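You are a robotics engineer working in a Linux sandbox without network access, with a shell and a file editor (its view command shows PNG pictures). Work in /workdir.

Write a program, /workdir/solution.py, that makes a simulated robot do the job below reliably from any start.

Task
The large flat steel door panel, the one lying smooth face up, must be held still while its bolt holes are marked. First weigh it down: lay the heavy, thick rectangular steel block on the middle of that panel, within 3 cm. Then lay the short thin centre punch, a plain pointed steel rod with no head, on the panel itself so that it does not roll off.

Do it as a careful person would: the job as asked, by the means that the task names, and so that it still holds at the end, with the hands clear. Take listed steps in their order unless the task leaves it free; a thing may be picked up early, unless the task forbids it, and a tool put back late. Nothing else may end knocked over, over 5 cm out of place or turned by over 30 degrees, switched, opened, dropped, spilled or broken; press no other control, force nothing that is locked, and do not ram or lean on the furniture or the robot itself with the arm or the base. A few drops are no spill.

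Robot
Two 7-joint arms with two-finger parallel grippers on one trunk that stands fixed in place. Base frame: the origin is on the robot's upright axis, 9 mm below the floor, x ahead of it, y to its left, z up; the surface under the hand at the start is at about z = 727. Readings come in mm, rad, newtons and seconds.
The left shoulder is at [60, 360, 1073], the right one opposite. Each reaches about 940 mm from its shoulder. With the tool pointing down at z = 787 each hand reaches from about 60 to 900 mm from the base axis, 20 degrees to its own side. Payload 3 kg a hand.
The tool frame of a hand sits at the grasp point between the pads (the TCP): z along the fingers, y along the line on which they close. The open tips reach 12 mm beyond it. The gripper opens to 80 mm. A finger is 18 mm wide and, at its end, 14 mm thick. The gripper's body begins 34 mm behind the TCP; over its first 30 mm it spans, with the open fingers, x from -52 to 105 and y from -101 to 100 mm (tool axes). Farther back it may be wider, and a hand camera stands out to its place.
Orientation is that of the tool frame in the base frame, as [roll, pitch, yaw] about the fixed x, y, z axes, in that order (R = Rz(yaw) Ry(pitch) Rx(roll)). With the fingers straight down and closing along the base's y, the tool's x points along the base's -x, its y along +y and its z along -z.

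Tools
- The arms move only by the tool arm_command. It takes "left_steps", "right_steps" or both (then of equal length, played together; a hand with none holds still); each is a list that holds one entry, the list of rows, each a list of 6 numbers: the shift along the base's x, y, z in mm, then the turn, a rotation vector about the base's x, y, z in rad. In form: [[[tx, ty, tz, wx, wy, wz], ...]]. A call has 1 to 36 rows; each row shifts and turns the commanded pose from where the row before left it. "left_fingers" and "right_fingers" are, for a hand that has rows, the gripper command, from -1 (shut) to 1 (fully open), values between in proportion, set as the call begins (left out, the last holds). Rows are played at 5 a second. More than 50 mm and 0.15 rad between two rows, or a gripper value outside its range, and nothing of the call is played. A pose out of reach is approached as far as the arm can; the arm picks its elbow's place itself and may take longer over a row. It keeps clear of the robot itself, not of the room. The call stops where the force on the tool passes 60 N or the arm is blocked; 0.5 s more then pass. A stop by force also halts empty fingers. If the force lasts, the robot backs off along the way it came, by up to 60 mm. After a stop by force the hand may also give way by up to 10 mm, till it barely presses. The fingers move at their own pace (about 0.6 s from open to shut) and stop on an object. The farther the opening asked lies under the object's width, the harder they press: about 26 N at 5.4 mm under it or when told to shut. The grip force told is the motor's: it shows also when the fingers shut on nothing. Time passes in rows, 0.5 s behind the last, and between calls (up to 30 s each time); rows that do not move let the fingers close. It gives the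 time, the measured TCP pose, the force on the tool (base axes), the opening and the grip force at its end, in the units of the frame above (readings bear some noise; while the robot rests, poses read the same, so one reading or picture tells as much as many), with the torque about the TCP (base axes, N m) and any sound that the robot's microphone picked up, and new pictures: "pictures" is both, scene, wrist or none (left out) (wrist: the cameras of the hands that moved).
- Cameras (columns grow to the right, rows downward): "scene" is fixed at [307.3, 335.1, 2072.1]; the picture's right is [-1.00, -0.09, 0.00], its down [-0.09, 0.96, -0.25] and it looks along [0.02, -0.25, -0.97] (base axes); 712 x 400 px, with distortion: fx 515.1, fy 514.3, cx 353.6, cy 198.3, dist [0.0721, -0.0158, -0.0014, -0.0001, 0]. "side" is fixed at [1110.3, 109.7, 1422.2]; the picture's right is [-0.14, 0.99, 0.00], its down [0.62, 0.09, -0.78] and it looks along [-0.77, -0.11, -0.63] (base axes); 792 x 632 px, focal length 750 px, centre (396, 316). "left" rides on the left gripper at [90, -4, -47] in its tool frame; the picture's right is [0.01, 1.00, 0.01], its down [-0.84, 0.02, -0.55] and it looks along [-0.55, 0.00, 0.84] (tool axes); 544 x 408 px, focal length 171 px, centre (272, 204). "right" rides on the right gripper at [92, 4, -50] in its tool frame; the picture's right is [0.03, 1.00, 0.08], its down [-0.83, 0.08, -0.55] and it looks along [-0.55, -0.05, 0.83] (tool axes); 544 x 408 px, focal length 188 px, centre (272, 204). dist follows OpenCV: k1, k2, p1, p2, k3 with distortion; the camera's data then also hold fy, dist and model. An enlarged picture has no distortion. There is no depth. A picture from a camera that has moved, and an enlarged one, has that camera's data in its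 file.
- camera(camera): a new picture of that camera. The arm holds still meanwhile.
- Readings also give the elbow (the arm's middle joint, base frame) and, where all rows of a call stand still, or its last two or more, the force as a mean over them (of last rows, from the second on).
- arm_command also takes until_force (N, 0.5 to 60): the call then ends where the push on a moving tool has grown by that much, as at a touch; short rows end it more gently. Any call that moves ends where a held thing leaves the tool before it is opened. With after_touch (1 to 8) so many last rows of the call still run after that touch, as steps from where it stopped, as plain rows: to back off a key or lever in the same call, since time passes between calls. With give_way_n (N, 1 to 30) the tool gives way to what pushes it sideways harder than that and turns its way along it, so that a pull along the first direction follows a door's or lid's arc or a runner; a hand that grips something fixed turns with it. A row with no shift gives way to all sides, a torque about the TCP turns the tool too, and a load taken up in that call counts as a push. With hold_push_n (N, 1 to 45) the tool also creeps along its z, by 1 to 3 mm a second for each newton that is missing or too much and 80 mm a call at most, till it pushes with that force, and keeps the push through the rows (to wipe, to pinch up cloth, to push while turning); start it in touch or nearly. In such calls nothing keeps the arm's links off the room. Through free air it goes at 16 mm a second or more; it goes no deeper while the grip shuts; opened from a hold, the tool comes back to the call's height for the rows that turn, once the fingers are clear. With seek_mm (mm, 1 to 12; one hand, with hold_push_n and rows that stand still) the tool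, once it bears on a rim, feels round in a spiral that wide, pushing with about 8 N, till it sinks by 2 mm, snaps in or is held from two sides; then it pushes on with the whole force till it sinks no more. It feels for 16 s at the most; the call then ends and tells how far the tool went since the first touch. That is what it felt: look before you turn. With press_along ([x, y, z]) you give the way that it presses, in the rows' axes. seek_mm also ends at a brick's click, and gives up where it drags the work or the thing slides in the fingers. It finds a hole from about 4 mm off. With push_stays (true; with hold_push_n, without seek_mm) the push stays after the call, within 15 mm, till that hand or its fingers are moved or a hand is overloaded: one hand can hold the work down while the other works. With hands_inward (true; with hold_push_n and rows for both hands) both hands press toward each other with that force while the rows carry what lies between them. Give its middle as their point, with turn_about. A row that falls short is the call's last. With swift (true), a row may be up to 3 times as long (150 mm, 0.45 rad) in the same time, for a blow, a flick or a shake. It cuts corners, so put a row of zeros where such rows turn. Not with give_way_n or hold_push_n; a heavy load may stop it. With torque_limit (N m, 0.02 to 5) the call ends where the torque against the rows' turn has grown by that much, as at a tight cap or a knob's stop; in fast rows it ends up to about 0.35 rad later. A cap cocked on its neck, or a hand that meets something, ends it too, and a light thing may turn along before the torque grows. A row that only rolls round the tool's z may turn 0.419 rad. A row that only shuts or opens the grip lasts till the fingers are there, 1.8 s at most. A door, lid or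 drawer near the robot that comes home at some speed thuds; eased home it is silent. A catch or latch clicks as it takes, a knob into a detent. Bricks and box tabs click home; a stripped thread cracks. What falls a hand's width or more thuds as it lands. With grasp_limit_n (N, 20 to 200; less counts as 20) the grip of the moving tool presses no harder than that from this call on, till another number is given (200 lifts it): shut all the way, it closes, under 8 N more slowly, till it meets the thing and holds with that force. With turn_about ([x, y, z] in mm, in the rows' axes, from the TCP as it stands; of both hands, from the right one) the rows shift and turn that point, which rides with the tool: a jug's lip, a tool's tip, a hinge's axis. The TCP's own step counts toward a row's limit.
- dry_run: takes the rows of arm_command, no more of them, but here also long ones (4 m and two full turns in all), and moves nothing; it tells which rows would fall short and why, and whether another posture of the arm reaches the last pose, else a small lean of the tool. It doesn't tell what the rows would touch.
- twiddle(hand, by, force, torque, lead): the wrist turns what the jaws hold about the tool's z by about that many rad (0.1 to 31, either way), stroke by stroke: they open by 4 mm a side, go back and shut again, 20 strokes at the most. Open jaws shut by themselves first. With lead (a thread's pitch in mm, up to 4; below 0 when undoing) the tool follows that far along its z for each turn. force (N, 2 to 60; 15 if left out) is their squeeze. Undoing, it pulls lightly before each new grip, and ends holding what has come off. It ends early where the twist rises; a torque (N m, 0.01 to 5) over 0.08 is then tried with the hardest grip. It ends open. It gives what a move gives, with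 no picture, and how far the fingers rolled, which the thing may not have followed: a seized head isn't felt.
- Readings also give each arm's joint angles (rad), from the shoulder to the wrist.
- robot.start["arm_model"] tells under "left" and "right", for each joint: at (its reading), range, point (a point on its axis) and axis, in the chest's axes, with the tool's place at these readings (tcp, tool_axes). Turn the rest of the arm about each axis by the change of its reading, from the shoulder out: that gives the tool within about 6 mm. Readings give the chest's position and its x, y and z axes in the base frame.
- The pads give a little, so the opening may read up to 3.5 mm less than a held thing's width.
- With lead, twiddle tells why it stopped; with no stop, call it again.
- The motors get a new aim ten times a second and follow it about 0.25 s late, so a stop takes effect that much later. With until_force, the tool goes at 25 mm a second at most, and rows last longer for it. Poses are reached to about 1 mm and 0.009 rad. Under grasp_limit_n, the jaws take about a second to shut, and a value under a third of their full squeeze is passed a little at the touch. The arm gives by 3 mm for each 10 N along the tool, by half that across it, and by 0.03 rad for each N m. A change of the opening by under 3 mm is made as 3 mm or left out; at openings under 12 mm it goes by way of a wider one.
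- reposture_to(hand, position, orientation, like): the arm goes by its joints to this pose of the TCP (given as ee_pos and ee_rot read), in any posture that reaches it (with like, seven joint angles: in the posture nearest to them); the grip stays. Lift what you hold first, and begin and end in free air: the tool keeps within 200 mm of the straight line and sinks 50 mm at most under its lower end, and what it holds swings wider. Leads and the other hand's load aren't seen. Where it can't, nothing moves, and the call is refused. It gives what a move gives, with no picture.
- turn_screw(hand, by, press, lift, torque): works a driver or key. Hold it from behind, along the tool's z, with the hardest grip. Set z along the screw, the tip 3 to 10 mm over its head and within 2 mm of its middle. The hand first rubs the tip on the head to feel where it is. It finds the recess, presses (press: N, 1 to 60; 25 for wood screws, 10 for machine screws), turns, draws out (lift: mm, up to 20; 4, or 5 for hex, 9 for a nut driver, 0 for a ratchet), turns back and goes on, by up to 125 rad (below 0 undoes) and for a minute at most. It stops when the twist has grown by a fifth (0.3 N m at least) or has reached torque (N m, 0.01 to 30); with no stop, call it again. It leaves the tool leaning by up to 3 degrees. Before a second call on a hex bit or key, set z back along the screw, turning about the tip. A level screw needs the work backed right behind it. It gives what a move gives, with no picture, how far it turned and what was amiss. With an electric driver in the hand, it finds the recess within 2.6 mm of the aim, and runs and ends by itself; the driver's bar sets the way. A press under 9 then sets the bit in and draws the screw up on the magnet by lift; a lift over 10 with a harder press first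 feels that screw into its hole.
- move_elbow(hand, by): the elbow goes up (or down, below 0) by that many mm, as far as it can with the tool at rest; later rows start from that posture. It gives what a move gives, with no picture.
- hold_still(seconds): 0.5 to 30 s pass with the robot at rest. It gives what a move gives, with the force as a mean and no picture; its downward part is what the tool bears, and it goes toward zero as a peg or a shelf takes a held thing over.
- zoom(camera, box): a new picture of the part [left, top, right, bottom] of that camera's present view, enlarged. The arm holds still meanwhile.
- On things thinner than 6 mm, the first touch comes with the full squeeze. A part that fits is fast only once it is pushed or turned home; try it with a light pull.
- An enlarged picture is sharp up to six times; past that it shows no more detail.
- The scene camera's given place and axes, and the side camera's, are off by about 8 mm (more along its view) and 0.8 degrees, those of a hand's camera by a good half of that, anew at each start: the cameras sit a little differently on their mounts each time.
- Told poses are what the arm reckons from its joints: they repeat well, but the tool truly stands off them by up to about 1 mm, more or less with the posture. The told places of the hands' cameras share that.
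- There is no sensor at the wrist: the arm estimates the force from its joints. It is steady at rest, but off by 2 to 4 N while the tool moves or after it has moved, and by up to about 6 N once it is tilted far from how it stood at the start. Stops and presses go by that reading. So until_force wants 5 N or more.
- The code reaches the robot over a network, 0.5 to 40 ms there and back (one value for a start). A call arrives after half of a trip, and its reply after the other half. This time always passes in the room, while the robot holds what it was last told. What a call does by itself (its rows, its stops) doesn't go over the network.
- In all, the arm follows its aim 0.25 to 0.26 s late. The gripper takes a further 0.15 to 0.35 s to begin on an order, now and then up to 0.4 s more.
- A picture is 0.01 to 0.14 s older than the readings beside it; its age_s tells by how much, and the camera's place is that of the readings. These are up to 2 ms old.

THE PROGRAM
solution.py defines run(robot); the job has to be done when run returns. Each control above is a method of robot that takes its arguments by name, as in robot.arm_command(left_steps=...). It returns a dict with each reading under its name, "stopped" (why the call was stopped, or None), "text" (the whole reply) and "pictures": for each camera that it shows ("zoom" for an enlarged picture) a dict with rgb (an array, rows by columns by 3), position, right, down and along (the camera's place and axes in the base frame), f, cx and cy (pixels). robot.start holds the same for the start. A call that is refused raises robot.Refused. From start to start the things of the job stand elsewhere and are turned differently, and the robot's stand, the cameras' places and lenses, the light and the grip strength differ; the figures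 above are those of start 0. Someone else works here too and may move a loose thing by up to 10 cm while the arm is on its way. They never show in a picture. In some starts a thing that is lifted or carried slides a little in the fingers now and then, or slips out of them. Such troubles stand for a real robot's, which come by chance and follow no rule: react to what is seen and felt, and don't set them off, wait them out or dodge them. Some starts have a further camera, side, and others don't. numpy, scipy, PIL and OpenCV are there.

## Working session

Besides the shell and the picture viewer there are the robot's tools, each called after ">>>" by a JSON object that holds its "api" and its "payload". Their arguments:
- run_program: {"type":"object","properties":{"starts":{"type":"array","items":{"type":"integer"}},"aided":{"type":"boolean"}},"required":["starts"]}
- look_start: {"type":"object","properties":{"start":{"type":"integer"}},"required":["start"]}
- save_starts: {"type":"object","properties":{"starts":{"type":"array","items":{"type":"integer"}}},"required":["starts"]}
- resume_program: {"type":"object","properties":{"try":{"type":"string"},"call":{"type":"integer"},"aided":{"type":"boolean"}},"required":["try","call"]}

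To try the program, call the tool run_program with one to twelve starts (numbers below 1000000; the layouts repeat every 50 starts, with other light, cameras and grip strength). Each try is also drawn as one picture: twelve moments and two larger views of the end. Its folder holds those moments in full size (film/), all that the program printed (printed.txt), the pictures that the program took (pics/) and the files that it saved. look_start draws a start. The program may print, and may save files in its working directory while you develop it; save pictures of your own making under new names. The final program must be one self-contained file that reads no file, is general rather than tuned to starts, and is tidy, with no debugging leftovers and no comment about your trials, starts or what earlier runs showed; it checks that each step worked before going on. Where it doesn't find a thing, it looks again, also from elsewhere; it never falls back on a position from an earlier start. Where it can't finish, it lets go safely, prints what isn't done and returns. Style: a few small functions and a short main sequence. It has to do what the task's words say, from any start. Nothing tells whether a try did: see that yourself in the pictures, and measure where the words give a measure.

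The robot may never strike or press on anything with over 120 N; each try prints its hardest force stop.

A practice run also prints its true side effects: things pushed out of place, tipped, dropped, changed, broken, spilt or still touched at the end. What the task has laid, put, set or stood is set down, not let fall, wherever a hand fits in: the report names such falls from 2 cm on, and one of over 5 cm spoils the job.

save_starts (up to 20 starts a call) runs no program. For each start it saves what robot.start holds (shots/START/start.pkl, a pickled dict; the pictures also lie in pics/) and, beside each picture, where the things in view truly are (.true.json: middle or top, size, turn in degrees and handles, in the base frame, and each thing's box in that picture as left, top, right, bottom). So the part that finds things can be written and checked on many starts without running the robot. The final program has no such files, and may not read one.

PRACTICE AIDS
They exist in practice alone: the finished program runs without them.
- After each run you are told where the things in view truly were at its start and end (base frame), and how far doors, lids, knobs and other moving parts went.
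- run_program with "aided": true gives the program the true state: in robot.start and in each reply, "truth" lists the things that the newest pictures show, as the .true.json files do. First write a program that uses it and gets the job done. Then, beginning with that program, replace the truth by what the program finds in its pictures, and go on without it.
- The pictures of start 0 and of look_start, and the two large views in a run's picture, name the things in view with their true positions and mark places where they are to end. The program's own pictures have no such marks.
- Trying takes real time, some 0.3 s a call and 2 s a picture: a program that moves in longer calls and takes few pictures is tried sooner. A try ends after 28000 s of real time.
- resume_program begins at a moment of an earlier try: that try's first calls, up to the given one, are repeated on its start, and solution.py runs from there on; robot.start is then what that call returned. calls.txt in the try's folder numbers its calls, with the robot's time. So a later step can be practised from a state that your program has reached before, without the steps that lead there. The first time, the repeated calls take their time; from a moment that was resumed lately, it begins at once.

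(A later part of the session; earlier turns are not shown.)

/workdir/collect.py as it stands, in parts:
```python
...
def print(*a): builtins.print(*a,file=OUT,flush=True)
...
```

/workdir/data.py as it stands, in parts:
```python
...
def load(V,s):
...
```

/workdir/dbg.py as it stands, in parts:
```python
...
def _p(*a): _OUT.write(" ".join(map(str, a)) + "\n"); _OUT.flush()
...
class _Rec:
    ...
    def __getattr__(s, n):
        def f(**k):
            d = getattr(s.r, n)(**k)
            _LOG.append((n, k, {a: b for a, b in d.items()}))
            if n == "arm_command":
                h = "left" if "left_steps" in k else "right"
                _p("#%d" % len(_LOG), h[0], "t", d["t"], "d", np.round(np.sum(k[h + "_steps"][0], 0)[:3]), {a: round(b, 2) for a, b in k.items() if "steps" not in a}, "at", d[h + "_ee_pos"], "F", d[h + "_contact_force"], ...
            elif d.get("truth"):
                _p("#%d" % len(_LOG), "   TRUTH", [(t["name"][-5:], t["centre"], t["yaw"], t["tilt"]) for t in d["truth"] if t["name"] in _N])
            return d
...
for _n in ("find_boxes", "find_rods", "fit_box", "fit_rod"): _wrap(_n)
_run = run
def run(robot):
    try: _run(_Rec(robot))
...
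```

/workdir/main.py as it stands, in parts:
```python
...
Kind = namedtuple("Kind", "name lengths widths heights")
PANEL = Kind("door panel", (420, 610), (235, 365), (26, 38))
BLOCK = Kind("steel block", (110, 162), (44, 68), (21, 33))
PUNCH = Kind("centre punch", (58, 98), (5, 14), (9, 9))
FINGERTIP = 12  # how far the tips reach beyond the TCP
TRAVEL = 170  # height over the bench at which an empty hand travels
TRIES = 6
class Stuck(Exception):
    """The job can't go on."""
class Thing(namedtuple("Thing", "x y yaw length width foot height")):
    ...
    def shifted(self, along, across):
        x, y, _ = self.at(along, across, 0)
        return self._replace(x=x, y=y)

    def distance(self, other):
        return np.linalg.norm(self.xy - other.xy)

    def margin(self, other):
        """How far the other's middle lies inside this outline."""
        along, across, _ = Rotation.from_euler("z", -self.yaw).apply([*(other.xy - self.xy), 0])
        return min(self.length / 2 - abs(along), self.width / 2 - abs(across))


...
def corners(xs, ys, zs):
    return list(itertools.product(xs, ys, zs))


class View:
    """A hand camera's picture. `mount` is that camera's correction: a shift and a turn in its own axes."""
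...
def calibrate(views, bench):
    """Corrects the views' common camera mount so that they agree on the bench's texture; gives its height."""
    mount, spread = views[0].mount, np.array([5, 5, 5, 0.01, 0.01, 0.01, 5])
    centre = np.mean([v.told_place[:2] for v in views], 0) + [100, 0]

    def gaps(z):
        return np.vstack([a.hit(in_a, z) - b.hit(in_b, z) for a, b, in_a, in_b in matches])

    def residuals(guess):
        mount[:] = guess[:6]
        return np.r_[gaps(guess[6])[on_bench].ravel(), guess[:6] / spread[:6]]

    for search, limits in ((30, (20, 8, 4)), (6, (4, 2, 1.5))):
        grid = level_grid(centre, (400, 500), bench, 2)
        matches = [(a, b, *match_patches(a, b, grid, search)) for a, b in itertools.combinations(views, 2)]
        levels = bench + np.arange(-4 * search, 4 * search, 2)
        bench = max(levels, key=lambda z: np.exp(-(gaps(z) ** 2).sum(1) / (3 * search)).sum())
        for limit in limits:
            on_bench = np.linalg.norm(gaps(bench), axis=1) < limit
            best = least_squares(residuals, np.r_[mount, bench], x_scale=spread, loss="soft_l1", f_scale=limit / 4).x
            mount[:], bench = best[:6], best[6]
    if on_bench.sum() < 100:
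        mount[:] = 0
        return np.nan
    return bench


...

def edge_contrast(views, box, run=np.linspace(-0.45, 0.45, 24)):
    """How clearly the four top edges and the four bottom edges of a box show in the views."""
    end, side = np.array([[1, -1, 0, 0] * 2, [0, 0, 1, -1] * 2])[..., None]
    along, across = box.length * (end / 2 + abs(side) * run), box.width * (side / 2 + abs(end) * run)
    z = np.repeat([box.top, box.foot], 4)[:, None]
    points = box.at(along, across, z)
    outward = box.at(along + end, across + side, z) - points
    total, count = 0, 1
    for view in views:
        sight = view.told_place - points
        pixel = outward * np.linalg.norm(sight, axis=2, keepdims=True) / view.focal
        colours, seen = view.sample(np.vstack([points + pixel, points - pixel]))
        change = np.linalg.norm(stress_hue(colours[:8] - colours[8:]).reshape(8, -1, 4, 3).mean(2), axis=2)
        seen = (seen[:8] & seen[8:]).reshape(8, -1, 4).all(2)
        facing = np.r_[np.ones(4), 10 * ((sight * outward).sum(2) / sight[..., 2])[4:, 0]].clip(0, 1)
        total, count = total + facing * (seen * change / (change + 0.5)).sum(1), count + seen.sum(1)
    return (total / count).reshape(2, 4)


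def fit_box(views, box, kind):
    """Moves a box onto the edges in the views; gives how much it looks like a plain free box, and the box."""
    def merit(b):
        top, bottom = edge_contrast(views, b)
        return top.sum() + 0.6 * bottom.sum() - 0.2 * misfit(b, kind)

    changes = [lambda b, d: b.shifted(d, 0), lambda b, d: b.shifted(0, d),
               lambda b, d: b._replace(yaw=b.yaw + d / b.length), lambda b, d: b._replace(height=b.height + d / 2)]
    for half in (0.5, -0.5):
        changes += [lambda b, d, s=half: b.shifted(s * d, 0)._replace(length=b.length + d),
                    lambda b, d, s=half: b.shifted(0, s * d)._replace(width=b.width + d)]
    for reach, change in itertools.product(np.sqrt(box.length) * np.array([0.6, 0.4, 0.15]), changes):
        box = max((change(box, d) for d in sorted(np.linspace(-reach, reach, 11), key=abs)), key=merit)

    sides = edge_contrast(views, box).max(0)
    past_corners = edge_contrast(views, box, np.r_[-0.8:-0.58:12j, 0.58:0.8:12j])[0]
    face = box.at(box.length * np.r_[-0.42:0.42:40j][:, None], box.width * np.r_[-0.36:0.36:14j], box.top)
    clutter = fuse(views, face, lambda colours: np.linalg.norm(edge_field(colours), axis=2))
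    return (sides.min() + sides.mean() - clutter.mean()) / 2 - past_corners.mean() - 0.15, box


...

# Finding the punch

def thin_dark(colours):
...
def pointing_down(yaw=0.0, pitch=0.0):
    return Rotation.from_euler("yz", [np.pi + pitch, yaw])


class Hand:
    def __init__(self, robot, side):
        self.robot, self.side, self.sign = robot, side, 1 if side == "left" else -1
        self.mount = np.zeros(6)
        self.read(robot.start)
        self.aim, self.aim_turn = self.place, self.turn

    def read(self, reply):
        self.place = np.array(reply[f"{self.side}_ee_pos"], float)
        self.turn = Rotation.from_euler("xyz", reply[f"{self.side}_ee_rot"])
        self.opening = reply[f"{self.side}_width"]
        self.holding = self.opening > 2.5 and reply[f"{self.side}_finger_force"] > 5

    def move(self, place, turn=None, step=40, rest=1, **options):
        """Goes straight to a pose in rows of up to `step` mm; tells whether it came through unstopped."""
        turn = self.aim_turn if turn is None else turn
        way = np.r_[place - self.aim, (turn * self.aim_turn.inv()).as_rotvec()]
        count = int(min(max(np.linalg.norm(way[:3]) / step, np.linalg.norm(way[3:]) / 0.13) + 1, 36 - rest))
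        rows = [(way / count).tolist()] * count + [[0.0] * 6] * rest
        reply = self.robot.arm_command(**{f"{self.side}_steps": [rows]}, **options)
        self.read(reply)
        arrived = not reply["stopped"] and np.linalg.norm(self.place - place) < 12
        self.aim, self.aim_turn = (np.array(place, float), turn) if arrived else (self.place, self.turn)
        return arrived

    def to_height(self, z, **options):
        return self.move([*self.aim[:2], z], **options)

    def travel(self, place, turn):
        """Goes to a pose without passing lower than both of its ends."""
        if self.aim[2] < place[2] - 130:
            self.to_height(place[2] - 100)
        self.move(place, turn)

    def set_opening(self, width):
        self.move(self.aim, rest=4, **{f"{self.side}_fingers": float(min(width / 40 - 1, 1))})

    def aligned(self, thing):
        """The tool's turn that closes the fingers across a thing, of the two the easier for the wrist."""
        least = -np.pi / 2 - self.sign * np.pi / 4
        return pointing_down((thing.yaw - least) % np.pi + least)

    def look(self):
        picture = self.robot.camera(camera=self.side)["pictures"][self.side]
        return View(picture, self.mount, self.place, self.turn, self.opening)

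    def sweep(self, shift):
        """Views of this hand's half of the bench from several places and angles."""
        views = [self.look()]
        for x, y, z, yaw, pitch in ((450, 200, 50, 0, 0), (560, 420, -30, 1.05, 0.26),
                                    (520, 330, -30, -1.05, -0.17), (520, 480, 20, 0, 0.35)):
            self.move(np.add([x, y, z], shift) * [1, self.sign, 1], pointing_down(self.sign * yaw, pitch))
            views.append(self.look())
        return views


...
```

```bash
cd /workdir && cp main.py main_v1.py && python3 - <<'EOF'
s=open('main.py').read()

s=s.replace('''def edge_contrast(views, box, run=np.linspace(-0.45, 0.45, 24)):
    """How clearly the four top edges and the four bottom edges of a box show in the views."""
    end, side''','''def edge_contrast(views, box, start=0.02, stop=0.45):
    """How clearly a box's four top and four bottom edges show, over this share of each edge from its middle out."""
    run = np.r_[-stop:-start:12j, start:stop:12j]
    end, side''')
s=s.replace("edge_contrast(views, box, np.r_[-0.8:-0.58:12j, 0.58:0.8:12j])[0]","edge_contrast(views, box, 0.58, 0.8)[0]")
s=s.replace('''# Finding the punch
''','''def slide_box(view, box):
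    """Slides a box that is gripped by its sides along its length, to where the view shows its corners."""
    tried = (box.shifted(along, across)._replace(foot=box.foot + up)
             for along, across, up in itertools.product(range(-66, 67, 3), (-1, 0, 1), range(-4, 5)))
    return max(tried, key=lambda b: (edge_contrast([view], b, 0.3, 0.48) - edge_contrast([view], b, 0.53, 0.68)).sum())


# Finding the punch
''')
i=s.index('class Hand:')
s=s[:i]+'''class Hand:
    def __init__(self, robot, side):
        self.robot, self.side, self.sign = robot, side, 1 if side == "left" else -1
        self.shoulder = np.array(robot.start["arm_model"][side]["point"][0][:2])
        self.mount = np.zeros(6)
        self.read(robot.start)
        self.aim, self.aim_turn = self.place, self.turn

    def read(self, reply):
        self.place = np.array(reply[f"{self.side}_ee_pos"], float)
        self.turn = Rotation.from_euler("xyz", reply[f"{self.side}_ee_rot"])
        self.opening = reply[f"{self.side}_width"]
        self.holding = self.opening > 2.5 and reply[f"{self.side}_finger_force"] > 5

    def move(self, place, turn=None, step=40, rest=1, opening=None, **options):
        """Goes straight to a pose in rows of up to `step` mm; tells whether it came through unstopped."""
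        turn = self.aim_turn if turn is None else turn
        way = np.r_[place - self.aim, (turn * self.aim_turn.inv()).as_rotvec()]
        count = int(min(max(np.linalg.norm(way[:3]) / step, np.linalg.norm(way[3:]) / 0.13) + 1, 36 - rest))
        options[f"{self.side}_steps"] = [[(way / count).tolist()] * count + [[0.0] * 6] * rest]
        if opening is not None:
            options[f"{self.side}_fingers"] = float(min(opening / 40 - 1, 1))
        reply = self.robot.arm_command(**options)
        self.read(reply)
        arrived = not reply["stopped"] and np.linalg.norm(self.place - place) < 12
        self.aim, self.aim_turn = (np.array(place, float), turn) if arrived else (self.place, self.turn)
        return arrived

    def to_height(self, z, **options):
        return self.move([*self.aim[:2], z], **options)

    def set_opening(self, width):
        self.move(self.aim, rest=4, opening=width)

    def heading(self, thing):
        """The yaw that closes the fingers across a thing, of the two the easier for the wrist."""
        least = -np.pi / 2 - self.sign * np.pi / 4
        return (thing.yaw - least) % np.pi + least

    def lean(self, thing):
        """The pitch along a thing near the shoulder that keeps the elbow from folding to its stop."""
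        outward, yaw = thing.xy - self.shoulder, self.heading(thing)
        reach = np.linalg.norm(outward)
        return np.clip((325 - reach) / 200, 0, 0.3) * (outward @ [np.cos(yaw), np.sin(yaw)]) / reach

    def aligned(self, thing):
        return pointing_down(self.heading(thing), self.lean(thing))

    def look(self):
        picture = self.robot.camera(camera=self.side)["pictures"][self.side]
        return View(picture, self.mount, self.place, self.turn, self.opening)

    def sweep(self, shift):
        """Views of this hand's half of the bench from several places and angles."""
        views = [self.look()]
        for x, y, z, yaw, pitch in ((450, 200, 50, 0, 0), (560, 420, -30, 1.05, 0.26),
                                    (520, 330, -30, -1.05, -0.17), (520, 480, 20, 0, 0.35)):
            self.move(np.add([x, y, z], shift) * [1, self.sign, 1], pointing_down(self.sign * yaw, pitch))
            views.append(self.look())
        return views


# The bench and what is known of it

class Bench:
    def __init__(self, robot):
        self.hands = [Hand(robot, "right"), Hand(robot, "left")]
        self.high = np.mean([hand.place[2] for hand in self.hands])
        self.z = self.high - 270
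        self.shifts = itertools.cycle(np.array([(0, 0, 0), (-70, 50, 50), (50, 100, 30)]) + [0, 0, self.high])
        self.overview = []
        self.last = {}
        self.sizes = {kind: kind for kind in (PANEL, BLOCK, PUNCH)}

    def survey(self):
        """Looks over the whole bench, each time from other places; gives each hand's views."""
        shift = next(self.shifts)
        sweeps = [hand.sweep(shift) for hand in self.hands]
        self.overview = sweeps[0] + sweeps[1]
        return sweeps

    def measure(self):
        """Surveys the bench till the two hands' cameras agree on its height."""
        for _ in range(3):
            heights = [calibrate(views, self.z) for views in self.survey()]
            if np.ptp(heights) < 8:
                self.z = np.mean(heights)
                return
        raise Stuck("the bench's height can't be measured")

    def detect(self, views, kind, centre=(560, 0), reach=(320, 800)):
        """The things of a kind that the views show on the bench or on the panel, the likeliest first."""
        finder = find_rods if kind is PUNCH else find_boxes
        found = finder(views, self.sizes[kind], centre, reach, self.z)
        if kind is not PANEL:
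            panel = self.last[PANEL]
            found += finder(views, self.sizes[kind], centre, reach, panel.top)
            found = [(score, thing) for score, thing in found if (panel.margin(thing) > 0) == (thing.foot > self.z)]
        return [thing for score, thing in sorted(found, reverse=True) if score > 0]

    def rise(self, hand):
        """Takes a hand up to where it can travel: straight up or, if the arm can't, also forward."""
        for forward in (0, 40):
            if hand.aim[2] < self.z + TRAVEL - 1:
                hand.move([hand.aim[0] + forward, hand.aim[1], self.z + TRAVEL], step=25)

    def park(self, hand):
        place = np.array([450, hand.sign * 520, self.high])
        if np.linalg.norm(hand.aim - place) > 90:
            self.rise(hand)
            hand.move(place, pointing_down(), opening=80)

    def hand_for(self, thing):
        """The nearer hand, with the other one out of its way."""
        hand, other = self.hands if thing.y < 0 else self.hands[::-1]
        self.park(other)
        return hand

    def close_views(self, kind, thing, higher):
        hand = self.hand_for(thing)
        self.rise(hand)
        if kind is PANEL:
            turn, place = pointing_down(), np.array([thing.x - 70, thing.y, thing.top + 280 + higher])
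        else:
            turn, place = hand.aligned(thing), np.array([thing.x, thing.y, thing.foot + TRAVEL + higher])
        views = []
        for offset in (turn.apply([-20, -60, -20]), 0):
            hand.move(place + offset, turn, opening=80)
            views.append(hand.look())
        return views

    def guesses(self, kind):
        """Where to look for a thing: where it last was or the survey shows it, then where new surveys do."""
        yield from [self.last[kind]] if kind in self.last else self.detect(self.overview, kind)[:3]
        for _ in range(3):
            for hand in self.hands:
                self.park(hand)
            self.survey()
            yield from self.detect(self.overview, kind)[:3]

    def find(self, kind):
        """Where a thing is now, from a fresh close look."""
        for guess in self.guesses(kind):
            for higher in (0, 70):
                for thing in self.detect(self.close_views(kind, guess, higher), kind, guess.xy, 130 + higher):
                    if kind is BLOCK and kind not in self.last:
                        sizes = (thing.length, thing.width, thing.height)
                        self.sizes[kind] = Kind(kind.name, *((size - 2, size + 2) for size in sizes))
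                    self.last[kind] = thing
                    return thing
        raise Stuck(f"the {kind.name} can't be found")


# Handling

def grip(bench, hand, kind, thing):
    """Shuts the fingers across a thing; tells whether it was still there and is now held by its middle."""
    hand.move([*thing.xy, thing.foot + TRAVEL], hand.aligned(thing))
    clear, touch = max(thing.top, bench.last[PANEL].top) + FINGERTIP + 8, thing.foot + FINGERTIP
    if kind is PUNCH:
        hand.to_height(clear, opening=thing.width + 24)
        hand.to_height(touch - 6, step=2, until_force=7)
    else:
        hand.to_height(clear, opening=thing.width + 18)
        hand.to_height(touch + 3, step=4, until_force=9)
    if hand.place[2] > touch + 5:
        return False
    hand.set_opening(0)
    if not hand.holding or abs(hand.opening - thing.width) > 8:
        return False
    held = thing._replace(x=hand.place[0], y=hand.place[1], width=hand.opening)
    return kind is PUNCH or slide_box(hand.look(), held).distance(held) < 12


def set_down(bench, hand, force):
    """Lowers what the hand holds till it rests, then lets go."""
    if hand.holding:
        hand.to_height(bench.z, step=1.5, until_force=force)
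    if hand.holding:
        hand.set_opening(hand.opening + 16)


def transfer(bench, kind, thing, goal):
    """Takes a thing up, carries it low over the panel and sets it down at the goal."""
    hand = bench.hand_for(thing)
    if grip(bench, hand, kind, thing):
        height = hand.place[2] - thing.foot + goal.foot + 13
        turn = pointing_down(hand.heading(goal), hand.lean(thing))
        if not (hand.to_height(height, step=10) and hand.holding and hand.move([*goal.xy, height], turn, step=20)):
            print(f"The {kind.name} {'met something' if hand.holding else 'slipped out'} on the way.")
        bench.last[kind] = goal._replace(x=hand.place[0], y=hand.place[1])
        set_down(bench, hand, 20 if kind is BLOCK else 6)
    else:
        print(f"The {kind.name} isn't where it was seen; looking again.")
        if hand.holding:
            hand.set_opening(hand.opening + 16)
    bench.rise(hand)


def weigh_down(bench):
    """Brings the block onto the panel's middle, unless it is seen there."""
    for _ in range(TRIES):
        panel, block = bench.find(PANEL), bench.find(BLOCK)
        if block.distance(panel) < 15:
            return
        transfer(bench, BLOCK, block, block._replace(x=panel.x, y=panel.y, yaw=panel.yaw + np.pi / 2, foot=panel.top))
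    raise Stuck("the block doesn't come to lie on the panel's middle")


def lay_punch(bench):
    """Brings the punch onto the panel, halfway between the block and the nearer end, till it is seen at rest."""
    panel = bench.last[PANEL]
    for _ in range(TRIES):
        punch = bench.find(PUNCH)
        if panel.margin(punch) < punch.length / 2 + 15:
            spot = min((panel.shifted(side * panel.length / 4, 0) for side in (1, -1)), key=punch.distance)
            transfer(bench, PUNCH, punch, punch._replace(x=spot.x, y=spot.y, yaw=panel.yaw, foot=panel.top))
        elif bench.find(PUNCH).distance(punch) < 4:
            return
    raise Stuck("the punch doesn't come to rest on the panel")


def run(robot):
    bench = Bench(robot)
    try:
        bench.measure()
        weigh_down(bench)
        lay_punch(bench)
        weigh_down(bench)
        print("Done.")
    except (Stuck, robot.Refused) as reason:
        print(f"Not done: {reason}.")
    for hand in bench.hands:
        set_down(bench, hand, 20)
        bench.park(hand)
'''
s=s.replace('''            on_bench = np.linalg.norm(gaps(bench), axis=1) < limit
''','''            on_bench = np.linalg.norm(gaps(bench), axis=1) < limit
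            if on_bench.sum() < 40:
                mount[:] = 0
                return np.nan
''').replace('''    if on_bench.sum() < 100:
        mount[:] = 0
        return np.nan
''','')
open('main.py','w').write(s)
d=open('dbg.py').read()
d=d.replace('''"STOP " + str(d["stopped"])[:110] if d["stopped"] else "")''','''"STOP " + str(d["stopped"])[:130] if d["stopped"] else "", *["NOTE " + l[:170] for l in d["text"].split("\\n") if l and not l.startswith(("t:", "left_", "right_", "chest", "stopped", "left joints", "right joints"))])''')
d=d.replace('''_run = run
''','''_sb = slide_box
def slide_box(v, b):
    r = _sb(v, b); _p("       slide_box %.1f" % r.distance(b)); return r
_cal = calibrate
def calibrate(v, z):
    r = _cal(v, z); _p("       calibrate %.1f" % r, np.round(v[0].mount, 3)); return r
_run = run
''')
open('dbg.py','w').write(d)
EOF
cat main.py dbg.py > solution.py && python3 - <<'EOF'
import main as V, data, numpy as np
for s in (1,7,30):
    W,M=data.load(V,s)
    hi=(W['ls0'].tcp[2]+W['rs0'].tcp[2])/2
    print([V.calibrate([W[h+f's{i}'] for i in range(5)],hi-270) for h in 'lr'])
W,M=data.load(V,1)
for v in W.values(): v.image[:]=3+np.random.rand(*v.image.shape)*.01
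print(V.calibrate([W[f'ls{i}'] for i in range(5)],700))
EOF
```

```text
[np.float64(726.5790251272477), np.float64(729.1452693334185)]
[np.float64(832.7171858977805), np.float64(832.7605300966095)]
[np.float64(830.4629658430731), np.float64(831.6948723030173)]
nan
```

```bash
cd /workdir && python3 - <<'EOF'
import json,glob,numpy as np
o=[]
for s in range(35):
    T={}
    for f in glob.glob(f'/workdir/shots/{s}/**/*.true.json',recursive=True):
        d=json.load(open(f)); d=d if isinstance(d,list) else d.get('things',d)
        for t in d: T[t['name']]=t
    if 'steel backing bar' in T:
        c=T['steel backing bar']['centre']; o.append((round(np.hypot(c[0]-60,c[1]-360)),s))
print(sorted(o))
EOF
cat > summ.py <<'EOF'
"""summ.py RUNPREFIX: compact digest of recorded runs"""
import sys,glob,re,pickle,numpy as np
for d in sorted(glob.glob(f'runs/{sys.argv[1]}_*'),key=lambda x:int(x.split('start')[1].split('_')[0])):
    L=open(d+'/out.txt').read().split('\n')
    print('==',d,open(d+'/printed.txt').read().replace('\n',' | ')[:300])
    print('   cal',[l.split()[1] for l in L if 'calibrate' in l],'slide',[l.split()[1] for l in L if 'slide_box' in l])
    sc=[]
    for l in L:
        if 'find_' in l:
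            m=re.findall(r'(-?\d\.\d\d) \(\S+ \S+ yaw \S+ L(\d+)',l)
            k='R' if 'rods' in l else 'P' if int(m[0][1])>300 else 'B'
            v=[a for a,_ in m if float(a)>-0.05]
            if v: sc.append(k+('s' if ' 10 ' in l[:24] else '')+'/'.join(x.replace('0.','.') for x in v))
    print('  ',*sc)
    for l in L:
        if 'NOTE' in l or ('STOP' in l and 'changed by as much' not in l): print('   ',l[:380])
EOF
```

```text
[(291, 6), (296, 4), (303, 19), (304, 10), (306, 14), (320, 16), (328, 18), (328, 22), (332, 30), (333, 24), (338, 27), (339, 32), (347, 5), (352, 21), (353, 1), (356, 9), (358, 15), (361, 0), (367, 25), (370, 2), (381, 34), (385, 3), (393, 8), (402, 17), (405, 28), (415, 20), (424, 31), (435, 26), (439, 11), (451, 13), (491, 23), (518, 33), (558, 7)]
```

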